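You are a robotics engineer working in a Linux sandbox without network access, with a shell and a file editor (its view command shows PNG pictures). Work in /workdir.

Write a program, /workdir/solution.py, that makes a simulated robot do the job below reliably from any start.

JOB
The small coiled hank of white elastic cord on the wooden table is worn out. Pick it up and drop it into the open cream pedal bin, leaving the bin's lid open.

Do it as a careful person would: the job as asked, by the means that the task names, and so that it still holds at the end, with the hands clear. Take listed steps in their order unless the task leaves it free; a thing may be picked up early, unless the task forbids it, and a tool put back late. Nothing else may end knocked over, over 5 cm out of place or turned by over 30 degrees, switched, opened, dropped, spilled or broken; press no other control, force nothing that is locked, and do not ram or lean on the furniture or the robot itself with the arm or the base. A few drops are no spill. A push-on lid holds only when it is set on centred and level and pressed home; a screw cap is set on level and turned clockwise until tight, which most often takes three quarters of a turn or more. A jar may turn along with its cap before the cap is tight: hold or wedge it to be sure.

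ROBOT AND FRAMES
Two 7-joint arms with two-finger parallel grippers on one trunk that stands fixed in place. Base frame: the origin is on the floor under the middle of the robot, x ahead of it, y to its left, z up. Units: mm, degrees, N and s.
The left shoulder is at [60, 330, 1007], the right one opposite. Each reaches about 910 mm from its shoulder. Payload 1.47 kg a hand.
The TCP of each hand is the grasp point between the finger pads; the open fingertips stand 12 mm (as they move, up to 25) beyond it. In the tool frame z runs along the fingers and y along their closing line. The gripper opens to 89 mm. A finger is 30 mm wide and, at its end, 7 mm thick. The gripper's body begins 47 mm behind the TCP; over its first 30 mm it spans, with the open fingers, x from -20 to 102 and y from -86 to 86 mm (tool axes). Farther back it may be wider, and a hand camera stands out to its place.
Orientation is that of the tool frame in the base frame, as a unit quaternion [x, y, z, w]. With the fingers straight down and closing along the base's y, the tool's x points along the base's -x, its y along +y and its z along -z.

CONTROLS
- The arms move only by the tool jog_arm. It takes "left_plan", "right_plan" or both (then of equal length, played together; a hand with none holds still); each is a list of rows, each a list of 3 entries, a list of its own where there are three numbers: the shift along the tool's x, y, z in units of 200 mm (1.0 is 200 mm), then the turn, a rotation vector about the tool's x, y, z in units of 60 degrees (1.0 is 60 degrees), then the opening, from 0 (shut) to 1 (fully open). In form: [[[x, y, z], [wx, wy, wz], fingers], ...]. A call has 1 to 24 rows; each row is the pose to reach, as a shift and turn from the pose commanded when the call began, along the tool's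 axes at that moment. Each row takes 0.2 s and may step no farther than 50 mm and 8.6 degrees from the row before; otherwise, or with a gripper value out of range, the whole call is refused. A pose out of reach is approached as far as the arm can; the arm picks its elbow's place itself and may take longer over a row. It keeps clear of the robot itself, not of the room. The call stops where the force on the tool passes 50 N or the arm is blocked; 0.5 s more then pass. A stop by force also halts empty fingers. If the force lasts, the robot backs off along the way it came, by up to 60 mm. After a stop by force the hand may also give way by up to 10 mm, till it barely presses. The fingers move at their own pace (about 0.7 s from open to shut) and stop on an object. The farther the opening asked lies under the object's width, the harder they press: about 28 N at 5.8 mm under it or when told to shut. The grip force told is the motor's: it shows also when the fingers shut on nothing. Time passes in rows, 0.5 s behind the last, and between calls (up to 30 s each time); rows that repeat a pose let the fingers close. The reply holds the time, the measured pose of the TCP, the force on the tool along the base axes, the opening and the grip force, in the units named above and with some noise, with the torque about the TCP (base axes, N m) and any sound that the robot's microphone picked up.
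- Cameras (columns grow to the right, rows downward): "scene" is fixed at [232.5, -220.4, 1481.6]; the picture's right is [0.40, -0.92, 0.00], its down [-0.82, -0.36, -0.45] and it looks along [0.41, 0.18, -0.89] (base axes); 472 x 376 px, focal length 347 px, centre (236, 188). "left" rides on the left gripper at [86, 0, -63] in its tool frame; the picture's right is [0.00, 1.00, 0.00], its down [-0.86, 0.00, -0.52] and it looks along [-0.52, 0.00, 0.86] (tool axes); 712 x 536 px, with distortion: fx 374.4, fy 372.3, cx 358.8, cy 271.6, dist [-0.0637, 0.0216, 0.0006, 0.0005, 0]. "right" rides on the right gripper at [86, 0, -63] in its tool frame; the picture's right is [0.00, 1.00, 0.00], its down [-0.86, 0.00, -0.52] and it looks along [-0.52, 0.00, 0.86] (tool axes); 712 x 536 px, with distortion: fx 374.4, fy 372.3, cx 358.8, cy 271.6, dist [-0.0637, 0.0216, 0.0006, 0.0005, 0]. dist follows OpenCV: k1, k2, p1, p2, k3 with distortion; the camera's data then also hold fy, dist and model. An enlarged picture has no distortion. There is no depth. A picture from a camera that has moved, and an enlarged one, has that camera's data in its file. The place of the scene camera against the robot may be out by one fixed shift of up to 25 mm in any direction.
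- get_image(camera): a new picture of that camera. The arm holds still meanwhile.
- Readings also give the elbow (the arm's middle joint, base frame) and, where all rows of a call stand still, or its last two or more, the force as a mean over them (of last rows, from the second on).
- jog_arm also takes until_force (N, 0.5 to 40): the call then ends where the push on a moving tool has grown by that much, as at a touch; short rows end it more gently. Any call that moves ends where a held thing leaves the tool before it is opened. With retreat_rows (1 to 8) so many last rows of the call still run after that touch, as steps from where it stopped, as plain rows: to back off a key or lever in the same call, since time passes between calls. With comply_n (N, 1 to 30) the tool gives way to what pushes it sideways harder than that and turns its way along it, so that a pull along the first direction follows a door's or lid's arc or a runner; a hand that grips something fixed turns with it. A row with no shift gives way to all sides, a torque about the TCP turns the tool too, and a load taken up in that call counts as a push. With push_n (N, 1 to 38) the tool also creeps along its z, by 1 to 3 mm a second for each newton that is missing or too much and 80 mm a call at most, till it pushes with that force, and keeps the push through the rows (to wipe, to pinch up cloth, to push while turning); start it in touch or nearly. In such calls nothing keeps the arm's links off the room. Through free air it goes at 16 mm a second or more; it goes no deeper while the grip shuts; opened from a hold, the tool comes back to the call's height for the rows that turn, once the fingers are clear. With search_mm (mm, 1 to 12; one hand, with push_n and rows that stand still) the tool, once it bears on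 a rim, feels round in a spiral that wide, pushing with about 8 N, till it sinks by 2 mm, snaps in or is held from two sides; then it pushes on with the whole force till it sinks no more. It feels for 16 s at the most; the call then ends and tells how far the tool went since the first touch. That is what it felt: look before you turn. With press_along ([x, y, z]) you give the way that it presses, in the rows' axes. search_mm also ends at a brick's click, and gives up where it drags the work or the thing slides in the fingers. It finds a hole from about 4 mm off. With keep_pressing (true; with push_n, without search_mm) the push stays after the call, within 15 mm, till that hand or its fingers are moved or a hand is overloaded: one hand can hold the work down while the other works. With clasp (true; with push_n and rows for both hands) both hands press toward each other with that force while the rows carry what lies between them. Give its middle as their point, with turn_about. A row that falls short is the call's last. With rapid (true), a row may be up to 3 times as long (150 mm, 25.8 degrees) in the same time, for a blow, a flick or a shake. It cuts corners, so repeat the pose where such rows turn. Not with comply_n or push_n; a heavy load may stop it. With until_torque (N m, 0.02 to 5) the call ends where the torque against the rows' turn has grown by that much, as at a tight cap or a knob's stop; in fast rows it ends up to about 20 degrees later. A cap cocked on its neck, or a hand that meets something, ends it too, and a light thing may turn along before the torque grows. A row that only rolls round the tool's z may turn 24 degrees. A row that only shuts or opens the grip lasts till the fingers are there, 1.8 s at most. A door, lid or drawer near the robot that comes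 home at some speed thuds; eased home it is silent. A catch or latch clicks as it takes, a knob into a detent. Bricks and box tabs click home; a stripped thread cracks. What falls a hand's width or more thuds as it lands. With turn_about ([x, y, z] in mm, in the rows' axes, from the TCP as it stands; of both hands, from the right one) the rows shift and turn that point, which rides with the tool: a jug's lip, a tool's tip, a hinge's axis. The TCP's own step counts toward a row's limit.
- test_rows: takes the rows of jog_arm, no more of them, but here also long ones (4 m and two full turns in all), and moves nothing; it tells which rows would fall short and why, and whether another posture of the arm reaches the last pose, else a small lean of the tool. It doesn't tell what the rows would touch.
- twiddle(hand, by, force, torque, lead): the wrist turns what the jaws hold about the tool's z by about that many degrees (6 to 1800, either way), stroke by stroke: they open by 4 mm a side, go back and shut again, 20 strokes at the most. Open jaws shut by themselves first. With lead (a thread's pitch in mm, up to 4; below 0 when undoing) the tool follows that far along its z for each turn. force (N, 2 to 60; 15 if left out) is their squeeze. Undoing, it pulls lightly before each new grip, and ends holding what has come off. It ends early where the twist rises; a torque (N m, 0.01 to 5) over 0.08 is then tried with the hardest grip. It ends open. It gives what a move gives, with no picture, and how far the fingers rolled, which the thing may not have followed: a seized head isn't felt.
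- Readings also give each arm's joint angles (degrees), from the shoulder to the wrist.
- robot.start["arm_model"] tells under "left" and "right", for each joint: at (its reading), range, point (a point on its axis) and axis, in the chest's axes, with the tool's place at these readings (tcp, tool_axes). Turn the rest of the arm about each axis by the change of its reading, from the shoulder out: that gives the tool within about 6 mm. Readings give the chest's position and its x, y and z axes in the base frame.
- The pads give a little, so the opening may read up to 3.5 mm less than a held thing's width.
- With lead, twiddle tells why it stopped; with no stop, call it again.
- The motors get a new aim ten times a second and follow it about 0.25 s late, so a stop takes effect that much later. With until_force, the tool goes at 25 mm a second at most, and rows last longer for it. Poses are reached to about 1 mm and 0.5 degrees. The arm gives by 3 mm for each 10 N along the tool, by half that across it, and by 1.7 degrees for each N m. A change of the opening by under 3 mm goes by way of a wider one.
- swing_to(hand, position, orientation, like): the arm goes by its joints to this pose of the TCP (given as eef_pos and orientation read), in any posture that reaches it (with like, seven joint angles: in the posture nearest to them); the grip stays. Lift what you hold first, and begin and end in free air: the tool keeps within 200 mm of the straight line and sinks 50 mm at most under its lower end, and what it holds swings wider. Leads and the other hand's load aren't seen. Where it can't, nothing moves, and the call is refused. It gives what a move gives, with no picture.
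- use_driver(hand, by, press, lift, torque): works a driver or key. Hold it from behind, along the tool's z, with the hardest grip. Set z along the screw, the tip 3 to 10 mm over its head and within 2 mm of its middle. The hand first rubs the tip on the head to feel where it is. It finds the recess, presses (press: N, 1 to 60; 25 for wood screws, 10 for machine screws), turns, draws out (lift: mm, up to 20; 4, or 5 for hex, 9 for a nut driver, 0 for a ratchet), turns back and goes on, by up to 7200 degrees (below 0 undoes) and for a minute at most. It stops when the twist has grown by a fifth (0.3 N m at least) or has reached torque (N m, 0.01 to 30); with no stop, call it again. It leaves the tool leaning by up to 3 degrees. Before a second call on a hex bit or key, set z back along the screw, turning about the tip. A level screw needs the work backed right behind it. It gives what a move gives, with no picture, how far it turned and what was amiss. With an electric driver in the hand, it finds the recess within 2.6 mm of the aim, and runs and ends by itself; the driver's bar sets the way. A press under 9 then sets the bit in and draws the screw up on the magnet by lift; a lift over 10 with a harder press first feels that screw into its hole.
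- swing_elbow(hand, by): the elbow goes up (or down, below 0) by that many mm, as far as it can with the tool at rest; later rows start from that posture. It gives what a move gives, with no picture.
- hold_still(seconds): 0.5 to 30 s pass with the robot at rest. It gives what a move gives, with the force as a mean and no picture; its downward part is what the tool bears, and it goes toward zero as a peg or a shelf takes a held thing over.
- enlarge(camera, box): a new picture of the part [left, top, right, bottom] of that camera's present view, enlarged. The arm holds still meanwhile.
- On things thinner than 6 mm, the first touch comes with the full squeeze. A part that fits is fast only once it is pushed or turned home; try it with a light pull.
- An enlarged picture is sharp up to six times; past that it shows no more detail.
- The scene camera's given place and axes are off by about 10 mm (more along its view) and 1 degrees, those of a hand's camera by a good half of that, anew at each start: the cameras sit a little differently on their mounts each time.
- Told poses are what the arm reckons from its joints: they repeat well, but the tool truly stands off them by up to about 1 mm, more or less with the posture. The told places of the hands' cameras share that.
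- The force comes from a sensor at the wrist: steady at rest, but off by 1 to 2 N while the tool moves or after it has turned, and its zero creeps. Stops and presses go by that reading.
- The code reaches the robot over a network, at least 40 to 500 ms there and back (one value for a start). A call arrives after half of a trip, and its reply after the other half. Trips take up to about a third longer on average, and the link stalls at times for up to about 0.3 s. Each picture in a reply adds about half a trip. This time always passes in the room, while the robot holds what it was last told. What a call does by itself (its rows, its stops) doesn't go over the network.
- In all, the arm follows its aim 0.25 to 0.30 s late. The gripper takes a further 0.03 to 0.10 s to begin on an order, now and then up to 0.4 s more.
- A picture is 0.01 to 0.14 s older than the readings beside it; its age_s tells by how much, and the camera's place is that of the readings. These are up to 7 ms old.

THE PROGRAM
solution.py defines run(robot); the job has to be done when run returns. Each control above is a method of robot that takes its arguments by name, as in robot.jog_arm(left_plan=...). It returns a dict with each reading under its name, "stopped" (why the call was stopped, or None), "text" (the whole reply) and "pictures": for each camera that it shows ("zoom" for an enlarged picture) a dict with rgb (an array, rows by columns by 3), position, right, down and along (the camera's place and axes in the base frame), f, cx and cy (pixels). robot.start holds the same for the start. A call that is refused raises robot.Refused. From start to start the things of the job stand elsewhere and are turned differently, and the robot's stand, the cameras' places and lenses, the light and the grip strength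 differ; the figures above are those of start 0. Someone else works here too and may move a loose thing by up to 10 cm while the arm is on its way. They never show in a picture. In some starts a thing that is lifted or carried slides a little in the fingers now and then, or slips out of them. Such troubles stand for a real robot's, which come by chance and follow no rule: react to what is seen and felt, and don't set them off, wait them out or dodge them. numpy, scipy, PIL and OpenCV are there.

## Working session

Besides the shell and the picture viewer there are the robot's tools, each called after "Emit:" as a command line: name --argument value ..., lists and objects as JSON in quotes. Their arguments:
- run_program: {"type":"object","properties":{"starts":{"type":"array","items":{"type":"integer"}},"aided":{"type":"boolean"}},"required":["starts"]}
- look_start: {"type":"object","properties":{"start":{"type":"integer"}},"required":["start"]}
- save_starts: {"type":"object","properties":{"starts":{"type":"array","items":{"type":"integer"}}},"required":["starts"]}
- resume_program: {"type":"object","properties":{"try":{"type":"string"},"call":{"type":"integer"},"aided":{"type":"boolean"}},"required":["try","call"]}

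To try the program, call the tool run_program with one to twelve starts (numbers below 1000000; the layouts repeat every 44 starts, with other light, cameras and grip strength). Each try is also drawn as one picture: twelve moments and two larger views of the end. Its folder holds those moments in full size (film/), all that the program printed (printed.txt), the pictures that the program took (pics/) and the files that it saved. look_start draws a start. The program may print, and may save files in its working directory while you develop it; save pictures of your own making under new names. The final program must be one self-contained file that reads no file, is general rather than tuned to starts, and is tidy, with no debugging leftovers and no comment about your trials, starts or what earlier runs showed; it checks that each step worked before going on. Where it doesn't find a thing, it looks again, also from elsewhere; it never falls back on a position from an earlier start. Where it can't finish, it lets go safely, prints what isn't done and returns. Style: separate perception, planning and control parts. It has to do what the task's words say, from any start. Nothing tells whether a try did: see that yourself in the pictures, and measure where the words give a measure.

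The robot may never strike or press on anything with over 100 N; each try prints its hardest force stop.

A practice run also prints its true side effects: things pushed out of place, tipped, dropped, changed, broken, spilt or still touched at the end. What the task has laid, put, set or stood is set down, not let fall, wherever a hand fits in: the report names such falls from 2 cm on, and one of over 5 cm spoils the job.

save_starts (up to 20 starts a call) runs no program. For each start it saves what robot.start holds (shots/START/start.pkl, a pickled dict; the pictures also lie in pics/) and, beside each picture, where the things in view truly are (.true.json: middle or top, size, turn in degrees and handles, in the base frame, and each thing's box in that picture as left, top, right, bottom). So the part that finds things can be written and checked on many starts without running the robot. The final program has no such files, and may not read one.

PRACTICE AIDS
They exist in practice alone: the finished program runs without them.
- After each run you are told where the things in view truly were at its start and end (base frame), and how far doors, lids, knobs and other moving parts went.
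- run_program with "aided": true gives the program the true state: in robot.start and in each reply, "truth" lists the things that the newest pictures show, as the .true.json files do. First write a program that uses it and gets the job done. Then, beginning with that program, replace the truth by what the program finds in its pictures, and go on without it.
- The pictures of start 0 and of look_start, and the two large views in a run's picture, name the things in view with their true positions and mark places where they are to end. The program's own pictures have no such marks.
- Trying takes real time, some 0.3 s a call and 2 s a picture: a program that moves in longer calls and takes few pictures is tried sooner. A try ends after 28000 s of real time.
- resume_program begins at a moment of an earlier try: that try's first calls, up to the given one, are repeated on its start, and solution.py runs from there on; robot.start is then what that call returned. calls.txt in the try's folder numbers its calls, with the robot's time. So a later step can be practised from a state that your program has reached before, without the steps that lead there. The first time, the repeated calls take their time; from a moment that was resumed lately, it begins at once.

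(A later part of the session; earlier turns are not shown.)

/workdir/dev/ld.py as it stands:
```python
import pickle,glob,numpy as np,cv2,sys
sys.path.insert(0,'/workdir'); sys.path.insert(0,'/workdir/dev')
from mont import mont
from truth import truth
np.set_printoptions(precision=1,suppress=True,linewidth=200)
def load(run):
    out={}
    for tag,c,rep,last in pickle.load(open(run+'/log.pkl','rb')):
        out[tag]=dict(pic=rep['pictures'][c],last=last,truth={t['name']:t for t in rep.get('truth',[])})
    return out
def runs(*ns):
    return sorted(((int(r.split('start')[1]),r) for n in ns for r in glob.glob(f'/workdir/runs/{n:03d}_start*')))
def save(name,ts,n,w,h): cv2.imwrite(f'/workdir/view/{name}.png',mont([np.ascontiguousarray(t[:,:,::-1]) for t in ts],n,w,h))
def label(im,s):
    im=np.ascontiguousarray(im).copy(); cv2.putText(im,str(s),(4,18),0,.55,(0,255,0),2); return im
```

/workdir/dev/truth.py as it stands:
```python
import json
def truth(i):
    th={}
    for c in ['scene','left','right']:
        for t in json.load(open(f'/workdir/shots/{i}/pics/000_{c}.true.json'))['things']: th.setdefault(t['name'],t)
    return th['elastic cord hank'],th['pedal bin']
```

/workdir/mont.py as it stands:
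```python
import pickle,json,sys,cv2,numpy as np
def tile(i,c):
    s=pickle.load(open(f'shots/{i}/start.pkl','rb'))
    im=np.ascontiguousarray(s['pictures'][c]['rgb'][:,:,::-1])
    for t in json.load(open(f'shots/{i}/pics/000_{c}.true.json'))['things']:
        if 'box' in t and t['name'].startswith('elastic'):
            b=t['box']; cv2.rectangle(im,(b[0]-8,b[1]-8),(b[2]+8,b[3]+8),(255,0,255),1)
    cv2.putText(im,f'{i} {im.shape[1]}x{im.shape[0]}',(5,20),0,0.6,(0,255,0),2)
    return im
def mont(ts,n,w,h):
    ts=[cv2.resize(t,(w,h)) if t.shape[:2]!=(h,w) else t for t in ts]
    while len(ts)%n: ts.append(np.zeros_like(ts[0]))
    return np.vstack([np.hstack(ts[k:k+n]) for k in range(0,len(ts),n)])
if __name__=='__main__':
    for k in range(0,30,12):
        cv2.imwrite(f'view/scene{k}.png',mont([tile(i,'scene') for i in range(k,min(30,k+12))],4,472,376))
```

Emit:
run_program --starts '[26,23]' --aided true

```text
start 26: the program ran to its end; ended at 45 s after 26 calls; force stops 0; side effects: none; picture: runs/026_start26/film.png
truly, at the start (base frame, mm): elastic cord hank middle [597.0, 297.0, 753.0], turned -68.0 degrees; pedal bin middle [562.0, -303.0, 172.0], turned -84.0 degrees; sponge middle [1008.0, -220.0, 816.0]; cotton square middle [775.0, 134.0, 763.0], its own corners [[671.0, 235.0, 764.0], [669.0, 42.0, 763.0], [867.0, 39.0, 763.0], [868.0, 232.0, 763.0]], 100% lying open; wool pressing mat middle [780.0, 138.0, 756.0], turned -90.0 degrees
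truly, at the end (base frame, mm): elastic cord hank middle [596.0, 297.0, 753.0], turned -71.0 degrees; pedal bin middle [562.0, -303.0, 172.0], turned -84.0 degrees; stiff felt square middle [815.0, 325.0, 751.0], turned -96.0 degrees; cotton square middle [775.0, 134.0, 763.0], its own corners [[671.0, 235.0, 764.0], [669.0, 42.0, 763.0], [867.0, 39.0, 763.0], [868.0, 232.0, 763.0]], 100% lying open; wool pressing mat middle [780.0, 138.0, 756.0], turned -90.0 degrees; stiff felt square middle [883.0, 325.0, 751.0], turned -87.0 degrees; die press lever middle [856.0, 430.0, 881.0], turned to -0.0 degrees (shut 0.0, open 36.0); tailor's chalk middle [711.0, 632.0, 753.0], turned -70.0 degrees; stiff felt square middle [951.0, 325.0, 751.0], turned -78.0 degrees
truly, parts that move: die press lever turns from 0 (shut) to 36 (open) degrees: -0 at the start, -0 to -0 on the way, -0 at the end
.0], 'size': [45.0, 45.0, 3.0], 'yaw': -87.0, 'tilt': 0, 'foot_top_z': [750.0, 753.0]}, {'name': "tailor's chalk", 'centre': [711.0, 632.0, 753.0], 'size': [52.0, 46.0, 7.0], 'yaw': -70.0, 'tilt': 0, 'foot_top_z': [750.0, 757.0]}, {'name': 'stiff felt square', 'centre': [951.0, 325.0, 751.0], 'size': [45.0, 45.0, 3.0], 'yaw': -78.0, 'tilt': 0, 'foot_top_z': [750.0, 753.0]}], 'pictures': {}}
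{'stopped': None, 'text': 'every row is in reach', 'every row is in reach': '', 'truth': [{'name': 'elastic cord hank', 'centre': [597.0, 297.0, 753.0], 'size': [30.0, 24.0, 7.0], 'yaw': -68.0, 'tilt': 0, 'foot_top_z': [750.0, 757.0]}, {'name': 'pedal bin', 'centre': [562.0, -303.0, 172.0], 'size': [250.0, 250.0, 345.0], 'yaw': -84.0, 'tilt': 0, 'foot_top_z': [0.0, 345.0]}, {'name': 'stiff felt square', 'centre': [815.0, 325.0, 751.0], 'size': [45.0, 45.0, 3.0], 'yaw': -96.0, 'tilt': 0, 'foot_top_z': [750.0, 753.0]}, {'name': 'cotton square', 'centre': [775.0, 134.0, 763.0], 'corners': [[867.0, 39.0, 763.0], [868.0, 232.0, 763.0], [671.0, 235.0, 764.0], [669.0, 42.0, 763.0]], 'top_z': 766.0, 'own_corners': [[671.0, 235.0, 764.0], [669.0, 42.0, 763.0], [867.0, 39.0, 763.0], [868.0, 232.0, 763.0]], 'lies_open': 1.0}, {'name': 'wool pressing mat', 'centre': [780.0, 138.0, 756.0], 'size': [240.0, 300.0, 12.0], 'yaw': -90.0, 'tilt': 0, 'foot_top_z': [750.0, 762.0]}, {'name': 'die press lever', 'centre': [856.0, 430.0, 881.0], 'handles': [[789.0, 430.0, 938.0]], 'moves': 'turns', 'axis': [0.0, -1.0, 0.0], 'pivot': [948.0, 430.0, 820.0], 'now': -0.0, 'shut_open': [0.0, 36.0]}, {'name': 'stiff felt square', 'centre': [883.0, 325.0, 751.0], 'size': [45.0, 45.0, 3.0], 'yaw': -87.0, 'tilt': 0, 'foot_top_z': [750.0, 753.0]}, {'name': "tailor's chalk", 'centre': [711.0, 632.0, 753.0], 'size': [52.0, 46.0, 7.0], 'yaw': -70.0, 'tilt': 0, 'foot_top_z': [750.0, 757.0]}, {'name': 'stiff felt square', 'centre': [951.0, 325.0, 751.0], 'size': [45.0, 45.0, 3.0], 'yaw': -78.0, 'tilt': 0, 'foot_top_z': [750.0, 753.0]}], 'pictures': {}}
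31 16.6 30.8 0.0 0.1 None
27.5 18.2 27.0 0.0 0.0 None
26.5 19.8 27.0 0.0 0.0 None
26 21.4 25.8 0.1 0.1 None
25.5 23.0 25.8 0.1 -0.2 None
25 24.6 25.8 1.9 -0.1 None
24.5 26.3 25.8 4.2 0.1 None
24 27.9 25.8 3.9 0.1 None
23 29.6 25.5 10.3 0.1 None
22 31.2 25.5 13.1 0.2 None
26 32.7 25.8 0.1 -0.1 None
25 34.3 25.5 1.2 -0.1 None
24.5 36.1 25.5 4.8 -0.1 None
24 37.6 25.5 4.5 0.0 None
24.5 39.2 25.5 4.2 -0.1 None
25 40.8 25.5 1.4 -0.1 None
25.5 42.3 25.5 2.0 0.0 None

start 23: the program ran to its end; ended at 48 s after 26 calls; force stops 0; side effects: none; picture: runs/026_start23/film.png
truly, at the start (base frame, mm): elastic cord hank middle [536.0, 265.0, 753.0], turned -23.0 degrees; pedal bin middle [630.0, -326.0, 172.0], turned -176.0 degrees; cotton square middle [725.0, -16.0, 763.0], its own corners [[621.0, 85.0, 764.0], [619.0, -108.0, 763.0], [816.0, -111.0, 763.0], [818.0, 83.0, 763.0]], 100% lying open; wool pressing mat middle [730.0, -12.0, 756.0], turned -90.0 degrees; die press lever middle [806.0, 280.0, 881.0], turned to -0.0 degrees (shut 0.0, open 36.0); stiff felt square middle [765.0, 175.0, 751.0], turned -96.0 degrees; sponge middle [958.0, -370.0, 816.0]
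truly, at the end (base frame, mm): elastic cord hank middle [536.0, 265.0, 753.0], turned -26.0 degrees; pedal bin middle [630.0, -326.0, 172.0], turned -176.0 degrees; tailor's chalk middle [661.0, 482.0, 753.0], turned -70.0 degrees; stiff felt square middle [765.0, 175.0, 751.0], turned -96.0 degrees; die press lever middle [806.0, 280.0, 881.0], turned to -0.0 degrees (shut 0.0, open 36.0); stiff felt square middle [833.0, 175.0, 751.0], turned -87.0 degrees; cotton square middle [725.0, -16.0, 763.0], its own corners [[621.0, 85.0, 764.0], [619.0, -108.0, 763.0], [816.0, -111.0, 763.0], [818.0, 83.0, 763.0]], 100% lying open; wool pressing mat middle [730.0, -12.0, 756.0], turned -90.0 degrees; stiff felt square middle [901.0, 175.0, 751.0], turned -78.0 degrees; felt offcut middle [785.0, 607.0, 756.0], its own corners [[758.0, 640.0, 756.0], [762.0, 568.0, 755.0], [812.0, 570.0, 757.0], [800.0, 643.0, 757.0]], 100% lying open; felt offcut middle [772.0, 614.0, 758.0], its own corners [[756.0, 646.0, 757.0], [754.0, 584.0, 757.0], [793.0, 582.0, 758.0], [789.0, 642.0, 758.0]], 100% lying open; felt offcut middle [779.0, 628.0, 754.0], its own corners [[740.0, 662.0, 753.0], [738.0, 562.0, 753.0], [812.0, 560.0, 755.0], [811.0, 702.0, 755.0]], 100% lying open; felt offcut middle [827.0, 601.0, 756.0], its own corners [[817.0, 620.0, 757.0], [816.0, 578.0, 756.0], [844.0, 584.0, 756.0], [831.0, 621.0, 756.0]], 100% lying open; felt offcut middle [791.0, 627.0, 753.0], its own corners [[721.0, 711.0, 751.0], [746.0, 536.0, 751.0], [864.0, 552.0, 754.0], [825.0, 723.0, 753.0]], 100% lying open
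truly, parts that move: die press lever turns from 0 (shut) to 36 (open) degrees: -0 at the start, -0 to -0 on the way, -0 at the end
08.0, 763.0], [816.0, -111.0, 763.0], [818.0, 83.0, 763.0]], 'lies_open': 1.0}, {'name': 'wool pressing mat', 'centre': [730.0, -12.0, 756.0], 'size': [240.0, 300.0, 12.0], 'yaw': -90.0, 'tilt': 0, 'foot_top_z': [750.0, 762.0]}, {'name': 'stiff felt square', 'centre': [901.0, 175.0, 751.0], 'size': [45.0, 45.0, 3.0], 'yaw': -78.0, 'tilt': 0, 'foot_top_z': [750.0, 753.0]}], 'pictures': {}}
{'stopped': None, 'text': 'every row is in reach', 'every row is in reach': '', 'truth': [{'name': 'elastic cord hank', 'centre': [536.0, 265.0, 753.0], 'size': [30.0, 24.0, 7.0], 'yaw': -23.0, 'tilt': 0, 'foot_top_z': [750.0, 757.0]}, {'name': 'pedal bin', 'centre': [630.0, -326.0, 172.0], 'size': [250.0, 250.0, 345.0], 'yaw': -176.0, 'tilt': 0, 'foot_top_z': [0.0, 345.0]}, {'name': "tailor's chalk", 'centre': [661.0, 482.0, 753.0], 'size': [52.0, 46.0, 7.0], 'yaw': -70.0, 'tilt': 0, 'foot_top_z': [750.0, 757.0]}, {'name': 'die press lever', 'centre': [806.0, 280.0, 881.0], 'handles': [[739.0, 280.0, 938.0]], 'moves': 'turns', 'axis': [0.0, -1.0, 0.0], 'pivot': [898.0, 280.0, 820.0], 'now': -0.0, 'shut_open': [0.0, 36.0]}, {'name': 'stiff felt square', 'centre': [765.0, 175.0, 751.0], 'size': [45.0, 45.0, 3.0], 'yaw': -96.0, 'tilt': 0, 'foot_top_z': [750.0, 753.0]}, {'name': 'stiff felt square', 'centre': [833.0, 175.0, 751.0], 'size': [45.0, 45.0, 3.0], 'yaw': -87.0, 'tilt': 0, 'foot_top_z': [750.0, 753.0]}, {'name': 'cotton square', 'centre': [725.0, -16.0, 763.0], 'corners': [[816.0, -111.0, 763.0], [818.0, 83.0, 763.0], [621.0, 85.0, 764.0], [619.0, -108.0, 763.0]], 'top_z': 766.0, 'own_corners': [[621.0, 85.0, 764.0], [619.0, -108.0, 763.0], [816.0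, -111.0, 763.0], [818.0, 83.0, 763.0]], 'lies_open': 1.0}, {'name': 'wool pressing mat', 'centre': [730.0, -12.0, 756.0], 'size': [240.0, 300.0, 12.0], 'yaw': -90.0, 'tilt': 0, 'foot_top_z': [750.0, 762.0]}, {'name': 'stiff felt square', 'centre': [901.0, 175.0, 751.0], 'size': [45.0, 45.0, 3.0], 'yaw': -78.0, 'tilt': 0, 'foot_top_z': [750.0, 753.0]}], 'pictures': {}}
31 17.2 30.9 0.1 -0.1 None
27.5 19.0 27.9 0.1 0.0 None
26.5 20.7 26.4 0.1 -0.1 None
26 22.4 26.4 0.0 -0.1 None
25.5 24.1 26.4 0.1 0.0 None
25 25.8 26.1 1.2 -0.1 None
24.5 27.7 26.1 3.8 0.0 None
24 29.4 26.1 4.0 0.1 None
23 31.4 26.1 5.9 0.1 None
22 33.0 26.1 10.5 0.0 None
26 34.8 25.5 0.1 0.1 None
25 36.5 25.5 0.0 0.2 None
24.5 38.1 25.5 1.3 0.0 None
24 39.9 25.5 4.0 0.1 None
24.5 41.6 25.5 4.0 0.0 None
25 43.3 25.5 0.1 0.0 None
25.5 45.0 25.5 0.6 -0.1 None
```

```bash
cd /workdir; rm src/*.py
cat > src/0_head.py <<'E'
"""Pick up the hank of elastic cord and drop it into the open pedal bin.

Perception finds the hank, the bin and the relief of the room in the pictures. Planning chooses the
hand, the grasp and the way to the bin. Control moves the arms and checks every step.
Lengths are in mm and angles in degrees, in the robot's base frame unless said otherwise.
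"""
from dataclasses import dataclass, replace

import cv2
import numpy as np
from scipy import ndimage
from scipy.spatial import cKDTree
from scipy.spatial.transform import Rotation

# The hank lying flat, about its middle: a loop and a cut tail, tied by a pink band.
HANK_OUTLINE = np.array([
    (-14.6, -6.1), (-2.5, -11.9), (-2.9, -6.7), (-2.2, 0.5), (2.5, -2.9), (7.9, -4.6), (10.6, -3.7), (14.6, 4.6),
    (13.0, 8.0), (8.9, 10.6), (4.0, 11.9), (-0.8, 10.9), (-2.8, 7.7), (-5.3, 6.2), (-5.3, 3.5), (-9.8, 1.1)])
HANK_BAND = np.array([-2.5, 3.8])
HANK_THICKNESS = 7.0
TAIL_NORMAL = 62.0  # closing along this direction lays one pad flat on the cut tail

BIN_RADIUS = 125.0
BIN_HEIGHT = 345.0
BIN_BOTTOM = 25.0
LID_OFFSET = 148.0  # from the bin's axis to the middle of the upright lid
LID_LEVEL = 474.0
USUAL_TABLE_HEIGHT = 750.0  # only aims the first look

SHOULDERS = {"left": np.array([60.0, 330.0, 1007.0]), "right": np.array([60.0, -330.0, 1007.0])}
SIDES = {"left": 1, "right": -1}
FULL_GAP = 88.9
OPEN_GAP = 55.0
FINGER_WIDTH = 30.0
TIP_OPEN = 22.3  # fingertips beyond the TCP at OPEN_GAP
TIP_SHUT = 25.2  # and when shut on the hank
UP = np.array([0.0, 0.0, 1.0])


# ------------------------------------------------------------------------------------------------ geometry

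def wrap(angle, period=360.0):
    return (angle + period / 2) % period - period / 2


def level(angle):
    """Horizontal unit vectors at these angles from the x axis."""
    angle = np.radians(angle)
    return np.stack([np.cos(angle), np.sin(angle), np.zeros_like(angle)], -1)


def bearing(origin, target):
    offset = np.asarray(target) - origin
    return np.degrees(np.arctan2(offset[..., 1], offset[..., 0]))


def span(a, b):
    """Horizontal distance."""
    return np.linalg.norm(np.asarray(a)[..., :2] - np.asarray(b)[..., :2], axis=-1)


def at_height(point, z):
    return np.array([point[0], point[1], z], float)


def level_grid(centre, half, step):
    """A square of points on the level of `centre`, with x along the columns and y along the rows."""
    offsets = np.arange(-round(half / step), round(half / step) + 1) * step
    x, y = np.meshgrid(centre[0] + offsets, centre[1] + offsets)
    return np.stack([x, y, np.full(x.shape, float(centre[2]))], -1)


@dataclass
class Frame:
    """The TCP and the tool's axes, as columns."""
    origin: np.ndarray
    axes: np.ndarray

    def carry(self, points):
        return self.origin + np.asarray(points, float) @ self.axes.T


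@dataclass
class Pose:
    """A tool pose with a level closing line, or an array of them.

    The fingers end at `tip` when shut and lean from straight down by `tilt` toward `heading`, the camera's side.
    """
    tip: np.ndarray
    heading: float
    tilt: float

    @property
    def axes(self):
        ahead, tilt = level(self.heading), np.radians(self.tilt)[..., None]
        x, z = ahead * np.cos(tilt) + UP * np.sin(tilt), ahead * np.sin(tilt) - UP * np.cos(tilt)
        return np.stack([x, np.cross(z, x), z], -1)

    @property
    def frame(self):
        return Frame(self.tip - TIP_SHUT * self.axes[..., 2], self.axes)

    def raised(self, by):
        return replace(self, tip=self.tip + by * UP)


E
cat > src/a_view.py <<'E'
# ---------------------------------------------------------------------------------------------- perception

class View:
    """A picture with its camera. A hand camera's view also has the tool's frame, its gap and its mounting error."""

    def __init__(self, picture, tool=None, gap=OPEN_GAP, shift=(0.0, 0.0, 0.0)):
        self.rgb = np.ascontiguousarray(picture["rgb"])
        self.axes = np.array([picture["right"], picture["down"], picture["along"]], float)
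        self.told_origin = np.array(picture["position"], float)
        self.focal = np.array([picture["f"], picture.get("fy", picture["f"])], float)
        self.centre = np.array([picture["cx"], picture["cy"]], float)
        self.dist = np.array(picture.get("dist", np.zeros(5)), float)
        self.size = np.array(self.rgb.shape[1::-1])
        self.tool, self.gap, self.shift = tool, gap, np.array(shift, float)

    @property
    def origin(self):
        return self.told_origin + self.shift @ self.axes

    def project(self, points):
        """Pixels of base-frame points, far outside the picture for those behind or beside the lens."""
        local = (np.asarray(points, float) - self.origin) @ self.axes.T
        depth = np.maximum(local[..., 2], 1e-6)
        x, y = local[..., 0] / depth, local[..., 1] / depth
        r2 = x * x + y * y
        k1, k2, p1, p2, k3 = self.dist
        gain = 1 + r2 * (k1 + r2 * (k2 + r2 * k3))
        u = x * gain + 2 * p1 * x * y + p2 * (r2 + 2 * x * x)
        v = y * gain + 2 * p2 * x * y + p1 * (r2 + 2 * y * y)
        return np.where((r2 < 4)[..., None], np.stack([u, v], -1) * self.focal + self.centre, -1e4)

    def sample(self, image, points):
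        """Values of an image of this view at a two-dimensional array of base-frame points."""
        return cv2.remap(image, self.project(points).astype(np.float32), None, cv2.INTER_LINEAR,
                         borderMode=cv2.BORDER_REPLICATE)

    def colours(self, points):
        return self.sample(self.rgb.astype(np.float32), points)

    def shows(self, points, margin=1.5):
        """Which of a two-dimensional array of points lie in the picture and not behind the camera's own fingers."""
        mask = np.zeros(self.rgb.shape[:2], np.uint8)
        mask[2:-2, 2:-2] = 255
        if self.tool is not None:
            inner, half = self.gap / 2 - margin, FINGER_WIDTH / 2 + margin
            end = np.interp(self.gap, (25, OPEN_GAP), (TIP_SHUT, TIP_OPEN)) + margin
            section = [(inner, end), (inner + 8 + 2 * margin, end), (inner + 16 + 2 * margin, -6),
                       (inner + 45, -30), (inner, -30)]
            for side in (1, -1):
                corners = self.tool.carry([(x, side * y, z) for x in (half, -half) for y, z in section])
                cv2.fillConvexPoly(mask, cv2.convexHull(self.project(corners).astype(np.int32)), 0)
        return self.sample(mask, points) == 255


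def mounting_error(views):
    """How far a hand camera sits from its told place, along the picture's axes, or None if that isn't clear.

    It is the shift that best lays the outline of the opened fingertips on their dark image in these views.
    """
    view = views[-1]
    brightest = np.max([np.log(other.rgb.mean(2, dtype=np.float32) + 10) for other in views], axis=0)
    brightest = cv2.GaussianBlur(brightest, (0, 0), 1.0)
    pad, back, front = OPEN_GAP / 2, OPEN_GAP / 2 + 7.5, 12.0
    edges = np.array([((x, pad, TIP_OPEN - 0.5), (0, -1, 0)) for x in np.linspace(-11, 9, 6)]
                     + [((front, y, TIP_OPEN), (0.7, 0, 0.7)) for y in np.linspace(pad + 2.5, back - 1, 6)]
                     + [((front, back, z), (0, 1, 0)) for z in np.linspace(TIP_OPEN - 11, TIP_OPEN - 2, 4)])
    points, outward = np.concatenate([edges, edges * (1, -1, 1)]).transpose(1, 0, 2)
    shift, contrast = np.zeros(3), 0.0
    for reach, step, depth in ((18, 1.2, 1.2), (1.5, 0.25, 0.6)):
        offsets = np.arange(-reach, reach + step / 2, step)
        shifts = shift + np.stack(np.meshgrid(offsets, offsets, offsets), -1).reshape(-1, 3)
        moved = ((shifts - view.shift) @ view.axes)[:, None]
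        outside, inside = (view.sample(brightest, view.tool.carry(points + way * outward) - moved)
                           for way in (depth, -depth))
        contrasts = np.minimum(outside - inside, 1.3).mean(1)
        shift, contrast = shifts[contrasts.argmax()], contrasts.max()
    return shift if contrast > 0.3 else None


E
cat > src/b_stereo.py <<'E'
def stereo_points(first, second):
    """Surface points from two views of a hand camera that moved to its right between them."""
    base = np.linalg.norm(second.origin - first.origin)
    right = (second.origin - first.origin) / base
    down = np.cross(first.axes[2], right)
    down /= np.linalg.norm(down)
    focal, (width, height), reach = first.focal[0], first.size, 144
    u, v = np.meshgrid(np.arange(width + reach, dtype=np.float32), np.arange(height, dtype=np.float32))
    rays = np.stack([u - reach - width / 2, v - height / 2, np.full_like(u, focal)], -1) / focal
    rays = rays @ np.array([right, down, np.cross(right, down)])
    pair = [cv2.GaussianBlur(view.colours(view.origin + rays), (0, 0), 0.8) for view in (first, second)]
    matcher = cv2.StereoSGBM_create(0, reach, 7, P1=600, P2=5000, disp12MaxDiff=1, preFilterCap=31, uniquenessRatio=12,
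                                    speckleWindowSize=250, speckleRange=1, mode=cv2.STEREO_SGBM_MODE_HH)
    disparity = matcher.compute(*(image.astype(np.uint8) for image in pair)).astype(np.float32) / 16
    points = first.origin + rays * (focal * base / np.maximum(disparity, 1))[..., None]

    # Blank surfaces match anywhere, so only matches whose fine detail agrees are kept.
    a, b = (grey - cv2.GaussianBlur(grey, (0, 0), 4) for grey in (image.mean(2) for image in pair))
    b = cv2.remap(b, u - disparity, v, cv2.INTER_LINEAR)
    ab, aa, bb = (cv2.blur(product, (13, 13)) for product in (a * b, a * a, b * b))
    alike = ab > 0.6 * np.sqrt(np.abs(aa * bb))
    return points[(disparity > 4) & alike & first.shows(points, margin=3) & second.shows(points, margin=3)]


E
cat > src/c_hank.py <<'E'
def turned(shape, yaw, side):
    return shape[..., :1] * level(yaw) + side * shape[..., 1:] * level(yaw + 90)


@dataclass
class Hank:
    centre: np.ndarray
    yaw: float
    side: int  # 1 the usual way up, -1 turned over
    score: float = 0.0

    @property
    def outline(self):
        return self.centre + turned(HANK_OUTLINE, self.yaw, self.side)

    @property
    def ground(self):
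        return self.centre[2] - HANK_THICKNESS / 2

    def lies_as(self, other, distance):
        return (span(self.centre, other.centre) < distance and self.side == other.side
                and abs(wrap(self.yaw - other.yaw)) < 15)


def pink_spots(view, around, radius, count):
    """Places on the level of `around` where a spot of the band's size is pinker than all that surrounds it."""
    step = max(radius / 400, 0.6)
    grid = level_grid(around, radius, step)
    red, green, blue = np.log(view.colours(grid) + 15).transpose(2, 0, 1)
    pink = cv2.GaussianBlur(red + blue - 2 * green, (0, 0), 1.5 / step)
    reach = round(10 / step)
    ring = cv2.circle(np.zeros((2 * reach + 1,) * 2, np.uint8), (reach, reach), reach, 1)
    strength = (pink - cv2.dilate(pink, ring)) * (view.shows(grid) & (span(grid, around) < radius))
    peaks = (strength == ndimage.maximum_filter(strength, 3 * reach)) & (strength > 0.03)
    return grid[peaks][np.argsort(-strength[peaks])[:count]]


def fit_hank(view, spot):
    """Best pose of the hank's outline round a pink spot.

    The score is the share of the outline's pattern that colour and texture explain, whatever the hank lies on.
    """
    step, slack = 0.5, 7
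    grid = level_grid(spot, 27, step)
    colours = view.colours(grid)
    log = np.log(cv2.GaussianBlur(colours, (0, 0), 1.2) + 15)
    detail = np.abs(np.log(colours[..., 1] + 15) - log[..., 1])
    features = np.dstack([log, np.sqrt(cv2.GaussianBlur(detail, (0, 0), 1.5))])
    used = (span(grid, spot) > 4.5) & (span(grid, spot) < 27) & view.shows(grid)
    if used.sum() < 4000:
        return Hank(spot, 0.0, 1)
    samples = features[used] - features[used].mean(0)
    spread, directions = np.linalg.eigh(samples.T @ samples / len(samples))
    planes = np.zeros((5, *used.shape), np.float32)
    planes[:4, used] = (samples @ directions / np.sqrt(spread + 2e-5)).T
    planes[4] = used
    middle = len(used) // 2 - slack

    def fit(yaw, side):
        pattern = np.zeros((2 * middle + 1,) * 2, np.float32)
        corners = turned(HANK_OUTLINE - HANK_BAND, yaw, side)[:, :2] / step + middle
        cv2.fillPoly(pattern, [np.round(corners * 16).astype(np.int32)], 1.0, shift=4)
        means = np.array([cv2.matchTemplate(plane, pattern, cv2.TM_CCORR) for plane in planes]) / len(samples)
        scores = (means[:4] ** 2).sum(0) / np.maximum(means[4] * (1 - means[4]), 0.06)
        row, column = np.unravel_index(scores.argmax(), scores.shape)
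        band = spot + step * np.array([column - slack, row - slack, 0])
        return Hank(band - turned(HANK_BAND, yaw, side), yaw, side, float(scores.max()))

    best = max((fit(yaw, side) for yaw in range(0, 360, 12) for side in (1, -1)), key=lambda hank: hank.score)
    return max((fit(best.yaw + turn, best.side) for turn in range(-8, 9, 2)), key=lambda hank: hank.score)


def find_hank(view, around, radius, least_score=0.55):
    """The hank within `radius` of `around`, lying on that level, or None."""
    fits = [fit_hank(view, spot) for spot in pink_spots(view, around, radius, 4)]
    return max((hank for hank in fits if hank.score > least_score), key=lambda hank: hank.score, default=None)


E
cat > src/d_bin.py <<'E'
@dataclass
class Bin:
    centre: np.ndarray  # the middle of the rim
    lid_side: float = None  # bearing of the upright lid from there; None where furniture hides it

    @property
    def rim(self):
        return self.centre + BIN_RADIUS * level(np.arange(0, 360, 3.0))

    @property
    def lid_edge(self):
        if self.lid_side is None:
            return np.empty((0, 3))
        turn = np.radians(np.arange(-20, 201, 3))[:, None]
        middle = at_height(self.centre + LID_OFFSET * level(self.lid_side), LID_LEVEL)
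        return middle + BIN_RADIUS * (np.cos(turn) * level(self.lid_side + 90) + np.sin(turn) * UP)


def bin_mouths(view, around, radius, least_score):
    """Middles of dark discs as wide and as high as the bin's mouth, the most convincing first."""
    step, pad = 4.0, 40
    grid = level_grid(at_height(around, BIN_HEIGHT), radius + pad * step, step)
    shown = view.shows(grid)
    light = np.log(cv2.GaussianBlur(view.colours(grid).mean(2), (0, 0), 0.7) + 8)
    dark = np.clip((np.log(np.percentile(view.rgb, 85)) - light - 0.7) / 0.6, 0, 1)

    def beside(image, angle, distance):
        x, y = pad + np.round(level(angle)[:2] * distance / step).astype(int)
        return image[y:y + len(image) - 2 * pad, x:x + len(image) - 2 * pad]

    total, count = 0.0, 0
    for angle in np.arange(0, 360, 7.5):
        inside = np.max([beside(light, angle, BIN_RADIUS - inset) for inset in (14, 24)], axis=0)
        outside = np.max([beside(light, angle, BIN_RADIUS + outset) for outset in (-2, 2, 8)], axis=0)
        visible = beside(shown, angle, BIN_RADIUS - 24) & beside(shown, angle, BIN_RADIUS + 8)
        total = total + visible * np.clip((outside - inside) / 0.7, 0, 1) * beside(dark, angle, BIN_RADIUS - 19)
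        count = count + visible
    scores = cv2.GaussianBlur(total / np.maximum(count, 30), (0, 0), 0.8)
    peaks = (scores == ndimage.maximum_filter(scores, 41)) & (scores > least_score)
    return list(grid[pad:-pad, pad:-pad][peaks][np.argsort(-scores[peaks])])


def confirm_bin(centre, points):
    """The bin with its lid's side, if the surface points show a raised rim round this mouth."""
    near = points[span(points, centre) < 2 * BIN_RADIUS]
    on_rim = (np.abs(span(near, centre) - BIN_RADIUS) < 25) & (np.abs(near[:, 2] - BIN_HEIGHT) < 60)
    if on_rim.sum() < 300:
        return None
    weights = (1, 1, 0.4)
    raised = cKDTree(near[near[:, 2] > BIN_HEIGHT + 50] * weights)

    def support(option):
        return np.clip(1 - raised.query(option.lid_edge * weights)[0] / 40, 0, 1).mean()

    best = max((Bin(centre, float(side)) for side in range(0, 360, 3)), key=support)
    return best if support(best) > 0.4 else Bin(centre)


E
cat > src/e_terrain.py <<'E'
def ground_under(points, place):
    """Height of the surface round a place, or None where too little of it was seen."""
    heights = points[(span(points, place) < 40) & (np.abs(points[:, 2] - place[2]) < 80), 2]
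    return float(np.median(heights)) if len(heights) > 100 else None


class Terrain:
    """A height map of the room in front of the robot; everything counts as solid down to the floor."""
    CELL = 10.0
    CORNER = np.array([0.0, -1000.0])
    SHAPE = (140, 200)
    OWN_TRUNK = 210.0  # what lies behind this x is the robot itself

    def __init__(self, clouds, bin_, table_height):
        self.bin = bin_
        self.cells = np.stack([*(np.indices(self.SHAPE) * self.CELL + self.CORNER[:, None, None]),
                               np.full(self.SHAPE, table_height)], -1)
        self.top = np.zeros(self.SHAPE)
        self.bare = np.zeros(self.SHAPE, bool)
        for points in clouds:
            self._add(points[points[:, 0] > self.OWN_TRUNK], table_height)
        self.table = self._convex_part(np.abs(self.top - table_height) < 25)
        self.top[self.table] = np.maximum(self.top[self.table], table_height)
        self.bare = ndimage.binary_closing(self.bare, iterations=3) & self.table & (self.top < table_height + 8)
        for edge in (bin_.rim, bin_.lid_edge):
            np.maximum.at(self.top, self.index(edge), edge[:, 2])
        self._sphere_floors = {}

    def index(self, points):
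        cells = np.round((np.asarray(points)[..., :2] - self.CORNER) / self.CELL).astype(int)
        return tuple(np.clip(cells[..., axis], 0, self.SHAPE[axis] - 1) for axis in (0, 1))

    def _add(self, points, table_height):
        """Enter one cloud, levelled by the table top where it shows enough of it."""
        points = points[(span(points, self.bin.centre) > 220) | (points[:, 2] > LID_LEVEL + BIN_RADIUS + 50)]
        flat = points[np.abs(points[:, 2] - table_height) < 30][::7]
        if len(flat) > 5000:
            terms = np.c_[flat[:, :2], np.ones(len(flat))]
            errors = flat[:, 2] - np.percentile(flat[:, 2], 25)
            for tolerance in (5, 4, 3, 2):
                close = np.abs(errors) < tolerance
                plane = np.linalg.lstsq(terms[close], flat[close, 2], rcond=None)[0]
                errors = flat[:, 2] - terms @ plane
            points = points + (table_height - points[:, :2] @ plane[:2] - plane[2])[:, None] * UP
        cell = np.ravel_multi_index(self.index(points), self.SHAPE)
        order = np.lexsort((-points[:, 2], cell))
        cells, first, count = np.unique(cell[order], return_index=True, return_counts=True)
        cells, tops = cells[count > 8], points[order[first[count > 8] + 8], 2]
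        self.top.flat[cells] = np.maximum(self.top.flat[cells], tops)
        self.bare.flat[cells] |= np.abs(tops - table_height) < 5

    def _convex_part(self, mask):
        labels, count = ndimage.label(ndimage.binary_opening(mask))
        hull = np.zeros(self.SHAPE, np.uint8)
        if count:
            largest = labels == 1 + np.bincount(labels.ravel())[1:].argmax()
            cv2.fillConvexPoly(hull, cv2.convexHull(cv2.findNonZero(largest.astype(np.uint8))), 1)
        return hull > 0

    def clears(self, centres, radius):
        """Which spheres of this radius stay off everything."""
        if radius not in self._sphere_floors:
            reach = int(radius / self.CELL)
            squares = radius ** 2 - (self.CELL ** 2 * (np.indices((2 * reach + 1,) * 2) - reach) ** 2).sum(0)
            self._sphere_floors[radius] = ndimage.grey_dilation(self.top, footprint=squares > 0,
                                                                structure=np.sqrt(np.abs(squares)))
        return centres[..., 2] > self._sphere_floors[radius][self.index(centres)]

    def depth_in(self, region):
        return ndimage.distance_transform_edt(region) * self.CELL

    def slip_risk(self):
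        """How bad it is if the hank slips above each cell: harmless on bare table or in the bin, worst on the floor."""
        risk = np.interp(self.depth_in(self.table), (10, 60), (1.0, 0.06)) + 0.15 * (self.table & ~self.bare)
        return np.where(span(self.cells, self.bin.centre) < BIN_RADIUS - 30, 0.06, risk)


E
cat > src/p_plan.py <<'E'
# ------------------------------------------------------------------------------------------------ planning

WRIST_BEHIND_TIP = 272.0
WRIST_OFFSET = 76.0  # of the wrist joint from the tool's axis
WRIST_REACH = (230.0, 632.0)  # from the shoulder
MOST_TWIST = 125.0  # of the heading against the arm's own direction

# Spheres round the hand, with a margin: middle from the fingertips along the tool's axes, and radius.
FINGER_SPHERE = ((0, 0, -25), 35)
HAND_SPHERES = [((0, 30, -75), 40), ((0, -30, -75), 40), ((86, 0, -91), 55), ((50, 0, -125), 55),
                ((0, 0, -135), 65), ((0, 0, -205), 85), ((0, 0, -WRIST_BEHIND_TIP), 85)]
FOREARM_SPHERES = [(76, 85), (150, 85), (230, 85), (310, 85)]  # from the wrist toward the shoulder, and radius

HEADINGS, TILTS = np.meshgrid(np.arange(-204, 205, 6.0), np.arange(0, 56, 5.0), indexing="ij")
TURN_COSTS = 0.004 * np.hypot(*(np.indices((3, 3)) - 1))
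NEVER = 1e6
STRIDE = 44.0
CARRY_HEIGHT = 45.0  # of the fingertips over the table
LOWEST_RELEASE = BIN_HEIGHT + 35
RELAY_COST = 2.0


@dataclass
class Plan:
    """Poses from above the hank to where it is let go: over the bin or, for a relay, above a spot on the table."""
    hand: str
    poses: list
    cost: float
    next_hand: str = None  # the hand that takes over after a relay


def in_reach(hand, pose, spare=0.0):
    along = pose.axes[..., 2]
    to_shoulder = SHOULDERS[hand] - (pose.tip - WRIST_BEHIND_TIP * along)
    axial = (to_shoulder * along).sum(-1)
    radial = np.linalg.norm(to_shoulder - axial[..., None] * along, axis=-1)
    stretch = np.hypot(axial, radial - WRIST_OFFSET)
    twist = np.abs(pose.heading - bearing(SHOULDERS[hand], pose.tip))
    return (stretch > WRIST_REACH[0]) & (stretch < WRIST_REACH[1] - spare) & (twist < MOST_TWIST)


def in_the_clear(hand, pose, terrain, touching=False):
    """Whether hand and forearm stay off the room; `touching` leaves the fingers out."""
    axes = pose.axes
    spheres = [(pose.tip + axes @ middle, radius) for middle, radius in HAND_SPHERES + [FINGER_SPHERE] * (not touching)]
    wrist = pose.tip - WRIST_BEHIND_TIP * axes[..., 2]
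    toward = (SHOULDERS[hand] - wrist) / np.linalg.norm(SHOULDERS[hand] - wrist, axis=-1, keepdims=True)
    spheres += [(wrist + distance * toward, radius) for distance, radius in FOREARM_SPHERES]
    return np.all([terrain.clears(centres, radius) for centres, radius in spheres], axis=0)


def strides(*corners):
    """Points along straight legs between the corners, at most one stride apart."""
    points = [corners[0]]
    for a, b in zip(corners, corners[1:]):
        points += list(np.linspace(a, b, int(np.ceil(np.linalg.norm(b - a) / STRIDE - 1e-6)) + 1)[1:])
    return points


def cost_off(heading, tilt, weight=1.0):
    """A cost for every orientation that grows with its difference from the given one."""
    return weight * np.hypot(HEADINGS - heading, TILTS - tilt)


class Course:
    """The cheapest way to turn the tool while its tip passes through given points, in reach and in the clear.

    `end_costs[i]` is the cost of ending at point i in each orientation, `wait_costs[i]` that of turning there.
    """

    def __init__(self, hand, tips, terrain, end_costs, wait_costs):
        self.tips, self.end_costs, self.wait_costs = tips, end_costs, wait_costs
        self.costs = [np.full(HEADINGS.shape, NEVER)] * (len(tips) + 1)
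        for i in reversed(range(len(tips))):
            poses = Pose(tips[i], HEADINGS, TILTS)
            barred = NEVER * ~(in_reach(hand, poses) & in_the_clear(hand, poses, terrain))
            cost, last = np.maximum(np.minimum(end_costs[i], self._after_turn(self.costs[i + 1])), barred), None
            while not np.array_equal(cost, last):
                cost, last = np.maximum(np.minimum(cost, self._after_turn(cost) + wait_costs[i]), barred), cost
            self.costs[i] = cost

    @staticmethod
    def _after_turn(cost):
        return ndimage.grey_erosion(cost, structure=-TURN_COSTS, mode="constant", cval=NEVER)

    def best(self, start_costs):
        """The poses and the cost of the cheapest course, or (None, NEVER)."""
        totals = start_costs + self.costs[0]
        if totals.min() >= NEVER:
            return None, NEVER
        i, (row, column), poses = 0, np.unravel_index(totals.argmin(), totals.shape), []
        while True:
            poses.append(Pose(self.tips[i], HEADINGS[row, column], TILTS[row, column]))
            if np.broadcast_to(self.end_costs[i], totals.shape)[row, column] <= self.costs[i][row, column]:
                return poses, float(totals.min())
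            options = np.array([np.pad(cost, 1, constant_values=NEVER)[row:row + 3, column:column + 3] + TURN_COSTS
                                for cost in (self.costs[i] + self.wait_costs[i], self.costs[i + 1])])
            advance, down, right = np.unravel_index(options.argmin(), options.shape)
            i, row, column = i + advance, row + down - 1, column + right - 1


def plan_travel(hand, start, goal, terrain):
    """Poses that take the hand from one pose to another, going up and down at the lower end as steeply as it can."""
    low, high = sorted((start.tip, goal.tip), key=lambda tip: tip[2])
    for share in (0.7, 0.35, 0.0):
        tips = strides(start.tip, low + share * (high[2] - low[2]) * UP, goal.tip)
        end_costs = [NEVER] * (len(tips) - 1) + [cost_off(goal.heading, goal.tilt)]
        poses, cost = Course(hand, tips, terrain, end_costs, [0.02] * len(tips)).best(cost_off(start.heading, start.tilt))
        if cost < 25:
            return poses[1:-1] + [goal]
    return None


def overhead_pose(hand, target, height):
    """A pose from which the hand camera looks straight down, as nearly above the target as the arm reaches."""
    heading = bearing(SHOULDERS[hand], target)
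    distances = np.arange(max(span(SHOULDERS[hand], target) - 50, 280), 250, -10)
    poses = (Pose(at_height(SHOULDERS[hand] + distance * level(heading), height), heading, 30.0) for distance in distances)
    return next(pose for pose in poses if in_reach(hand, pose, spare=30))


def grasp_pose(hank, heading, tilt):
    """The pose in which the pads, just clear of the ground, lie on the hank's outermost points."""
    ahead, across, slope = level(heading), level(heading + 90), np.tan(np.radians(np.maximum(tilt, 1e-3)))
    outline = hank.outline - hank.centre
    along, depth = ahead @ outline.T, across @ outline.T
    middle = (depth.max(-1) + depth.min(-1)) / 2
    weights = [np.exp(side * depth / 0.7) for side in (1, -1)]
    contact = sum((weight * along).sum(-1) / weight.sum(-1) for weight in weights) / 2
    half = HANK_THICKNESS / 2
    corner = contact - (np.minimum(FINGER_WIDTH, half / slope) - half * slope) / 2  # the pads' lowest corner
    pose = Pose(at_height(hank.centre, hank.ground + 0.3), heading, tilt)
    offset = middle[..., None] * across + corner[..., None] * ahead + FINGER_WIDTH / 2 * pose.axes[..., 0]
    return replace(pose, tip=pose.tip + offset)


def lean_cost(tilt):
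    return 0.7 * (tilt / 30) ** 2


def grasp_costs(hand, hank, terrain):
    """For each orientation: how poorly the pads would hold the hank, NEVER where the hand can't get there."""
    poses = grasp_pose(hank, HEADINGS, TILTS)
    off_tail = wrap(hank.side * (HEADINGS + 90 - hank.yaw) - TAIL_NORMAL, 180)
    costs = np.interp(off_tail, (-62, -42, -27, -12, 0, 12, 30, 48, 70), (4, 3, 1, 0.15, 0, 0.3, 1.2, 3, 4))
    landing = np.array([terrain.top[terrain.index(poses.tip + poses.axes @ (x, y, 0))]
                        for x in (-20, 0, 15) for y in (-38, -28, 28, 38)])
    costs += 3 * (landing.max(0) > hank.ground + 7) + 0.3 * ((landing < hank.ground - 20).mean(0))
    costs += lean_cost(TILTS) + np.abs(HEADINGS - bearing(SHOULDERS[hand], hank.centre)) / 500
    return np.where(in_reach(hand, poses, spare=3) & in_the_clear(hand, poses, terrain, touching=True), costs, NEVER)


def safest_turning_point(start, goal, terrain):
    """The point to carry the hank through so that it spends as little of the way as possible over the floor."""
    risk = terrain.slip_risk()
    options = np.vstack([terrain.cells[terrain.depth_in(terrain.table) > 15], start])
    shares = np.linspace(0, 1, 30)[:, None, None]
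    totals = sum(risk[terrain.index(end + shares * (options - end))].mean(0) * span(options, end) for end in (start, goal))
    return at_height(options[(totals + 0.01 * span(options, goal)).argmin()], start[2])


def plan_drop(hand, start, start_costs, terrain):
    """The best way from `start` to a low release over the bin's mouth."""
    risk, centre, plans = terrain.slip_risk(), terrain.bin.centre, []
    over_table = terrain.table[terrain.index(start)]
    routes = [([safest_turning_point(start, centre, terrain)], 0.0)] * bool(over_table) + [([], 0.5)]
    for via, route_cost in routes:
        for drop in [centre, *(centre + 45 * level(np.arange(0, 360, 60.0)))]:
            tips = strides(start, *via, at_height(drop, start[2]), at_height(drop, LOWEST_RELEASE))
            fall_costs = np.interp([tip[2] for tip in tips], (LOWEST_RELEASE, 500, 600, 800), (0, 0.6, 2.5, 8))
            end_costs = [cost + TILTS / 400 if span(tip, drop) < 1 else NEVER for tip, cost in zip(tips, fall_costs)]
            wait_costs = [0.01 + 0.2 * risk[terrain.index(tip)] + 0.03 * (not terrain.table[terrain.index(tip)])
                          for tip in tips]
            poses, cost = Course(hand, tips, terrain, end_costs, wait_costs).best(start_costs)
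            if poses:
                plans.append(Plan(hand, poses, cost + route_cost + span(drop, centre) / 150))
    return min(plans, key=lambda plan: plan.cost, default=None)


def plan_relay(hank, start, grasps, terrain):
    """The best way to move the hank to a spot of bare table from which a hand can take it well and get low at the bin."""
    hand = min(grasps, key=lambda name: grasps[name].min())
    spots = terrain.cells[terrain.depth_in(terrain.bare) > 50]
    if grasps[hand].min() >= NEVER or not len(spots):
        return None
    first = np.unravel_index(grasps[hand].argmin(), HEADINGS.shape)
    start_costs = np.where(grasps[hand] == grasps[hand][first], 0, NEVER)
    plans = []
    for taker, shoulder in SHOULDERS.items():
        spot = spots[(span(spots, shoulder).clip(min=600) + 0.3 * span(spots, terrain.bin.centre)).argmin()]
        facing = bearing(shoulder, spot)
        moved = Hank(at_height(spot, hank.centre[2]), facing + 90 - hank.side * TAIL_NORMAL, hank.side)
        above = at_height(spot, start[2])
        onward = plan_drop(taker, above, grasp_costs(taker, moved, terrain), terrain)
        askew = np.abs(wrap(hank.yaw + HEADINGS - HEADINGS[first] - moved.yaw, 180))
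        tips = strides(start, safest_turning_point(start, above, terrain), above)
        end_costs = [NEVER] * (len(tips) - 1) + [askew / 60 + np.abs(TILTS - TILTS[first]) / 10]
        poses, cost = Course(hand, tips, terrain, end_costs, [0.01] * len(tips)).best(start_costs)
        if onward and poses:
            plans.append(Plan(hand, poses, RELAY_COST + cost + onward.cost, taker))
    return min(plans, key=lambda plan: plan.cost, default=None)


def plan_job(hank, terrain, ready_hand=None, may_relay=True):
    """The best plan for the hank as it lies, or None; the hand that is already there is preferred."""
    start = at_height(hank.centre, hank.ground + CARRY_HEIGHT)
    grasps = {hand: grasp_costs(hand, hank, terrain) + 0.4 * (hand != ready_hand) for hand in SHOULDERS}
    plans = [plan_drop(hand, start, costs, terrain) for hand, costs in grasps.items() if costs.min() < NEVER]
    if may_relay and all(plan is None or plan.cost > RELAY_COST for plan in plans):
        plans.append(plan_relay(hank, start, grasps, terrain))
    return min((plan for plan in plans if plan), key=lambda plan: plan.cost, default=None)


E
cat > dev/lib.py <<'E'
from ld import *
import time
for f in sorted(glob.glob('/workdir/src/[0a-q]*.py')): exec(compile(open(f).read(),f,'exec'))
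def Tool(last,h): return Frame(np.array(last[h+'_eef_pos']),Rotation.from_quat(last[h+'_orientation']).as_matrix())
def V(d,h=None,shift=(0,0,0)): return View(d['pic'],Tool(d['last'],h) if h else None,d['last'][h+'_finger_gap'] if h else 55,shift)
HK='elastic cord hank'
def draw(T,plan=None,hank=None,s=3):
    c=cv2.applyColorMap(np.interp(T.top,[0,700,740,770,1000],[0,70,100,180,255]).astype(np.uint8),cv2.COLORMAP_TURBO)[:,:,::-1].copy()
    c[T.table&~T.bare]=c[T.table&~T.bare]*.6
    c=cv2.resize(c,None,fx=s,fy=s,interpolation=cv2.INTER_NEAREST)
    px=lambda p:(int((p[1]-T.CORNER[1]+5)/10*s),int((p[0]-T.CORNER[0]+5)/10*s))
    if plan:
        for p in plan.poses: cv2.line(c,px(p.tip),px(p.tip+level(p.heading)*(15+p.tilt*2)),(255,255,255),1); cv2.circle(c,px(p.tip),2,(255,0,0),-1)
    return np.ascontiguousarray(c[::-1,::-1][20*s:-10*s,15*s:-30*s])
E
cat > dev/t7.py <<'E'
from lib import *
ts=[]
for i,r in runs(25):
    D=load(r); T=truth(i)[1]
    sh=mounting_error([V(D[k],'left') for k in ('pre','touch') if k in D])
    Bv=V(D['binB'],'right'); Pb=stereo_points(Bv,V(D['binA'],'right')); b=confirm_bin(bin_mouths(Bv,np.array(T['centre']),150,.5)[0],Pb)
    Hv=V(D['hankB'],'left',sh); Ph=stereo_points(Hv,V(D['hankA'],'left',sh))
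    h=find_hank(Hv,np.array(D['hankB']['truth'][HK]['centre']),300); g=ground_under(Ph,h.centre); h=find_hank(Hv,at_height(h.centre,g+3.5),40)
    t=time.time(); te=Terrain([Pb,Ph],b,g); t1=time.time(); p=plan_job(h,te,'left')
    print(i,sh,'ground',round(g,1),'lid',b.lid_side,f'{t1-t:.1f}s {time.time()-t1:.1f}s',p and (p.hand,p.next_hand,round(p.cost,2),len(p.poses),'grasp',int(p.poses[0].heading),int(p.poses[0].tilt),'off',int(wrap(p.poses[0].heading+90-h.yaw-62,180)),'end',p.poses[-1].tip,int(p.poses[-1].heading),int(p.poses[-1].tilt)))
    ts.append(label(draw(te,p),i))
save('a',ts,4,465,330)
E
cd dev; python t7.py
```

```text
0 [-0.3  2.4  2.7] ground 749.0 lid 339.0 0.1s 0.6s ('left', None, np.float64(0.74), 22, 'grasp', -96, 5, 'off', -2, 'end', array([ 522. , -218. ,  462.8]), -72, 25)
1 [ 1.4  0.7 -3.2] ground 746.2 lid 120.0 0.1s 1.4s ('left', 'right', np.float64(2.11), 7, 'grasp', 24, 35, 'off', 0, 'end', array([450. , 240. , 791.2]), 54, 35)
3 [1.7 3.6 9.6] ground 746.9 lid 165.0 0.1s 0.4s ('left', None, np.float64(0.27), 28, 'grasp', -60, 0, 'off', -2, 'end', array([573., -50., 380.]), -60, 15)
4 [2.6 4.8 9.3] ground 745.5 lid 318.0 0.1s 0.6s ('left', None, np.float64(0.38), 20, 'grasp', -12, 10, 'off', -2, 'end', array([ 500. , -181. ,  421.1]), -18, 20)
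6 [6.  4.3 1.4] ground 752.7 lid 306.0 0.1s 1.3s ('left', 'right', np.float64(2.24), 11, 'grasp', -84, 0, 'off', 2, 'end', array([660. ,  30. , 797.7]), -144, 0)
7 [ 1.7 -1.9  5. ] ground 747.7 lid 18.0 0.1s 0.7s ('left', None, np.float64(0.26), 23, 'grasp', -30, 15, 'off', 0, 'end', array([ 442., -145.,  380.]), 0, 15)
8 [ 7.9  0.5 -5.3] ground 745.0 lid None 0.1s 0.7s ('left', None, np.float64(1.17), 17, 'grasp', -12, 0, 'off', -2, 'end', array([ 663.5, -124. ,  503. ]), -12, 40)
12 [1.9 3.8 2.4] ground 745.7 lid 9.0 0.1s 0.4s ('left', None, np.float64(0.42), 27, 'grasp', -36, 20, 'off', 0, 'end', array([ 428., -187.,  380.]), -36, 15)
13 [4.8 6.9 6. ] ground 749.0 lid 243.0 0.1s 0.6s ('right', None, np.float64(1.59), 19, 'grasp', 60, 30, 'off', -10, 'end', array([ 729. , -307. ,  421.4]), -18, 15)
15 [ 4.5  3.1 -3.6] ground 748.7 lid 219.0 0.1s 0.9s ('right', None, np.float64(0.84), 27, 'grasp', -18, 10, 'off', 8, 'end', array([ 527., -393.,  380.]), -18, 0)
16 [-2.7 -1.   1.9] ground 746.7 lid 21.0 0.1s 1.0s ('left', 'right', np.float64(2.1), 8, 'grasp', -12, 55, 'off', -2, 'end', array([670. ,  30. , 791.7]), 30, 55)
18 [-5.3  2.4  0.5] ground 743.8 lid 102.0 0.1s 0.3s ('left', None, np.float64(1.03), 22, 'grasp', -72, 25, 'off', 14, 'end', array([397.,  90., 380.]), -72, 0)
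```

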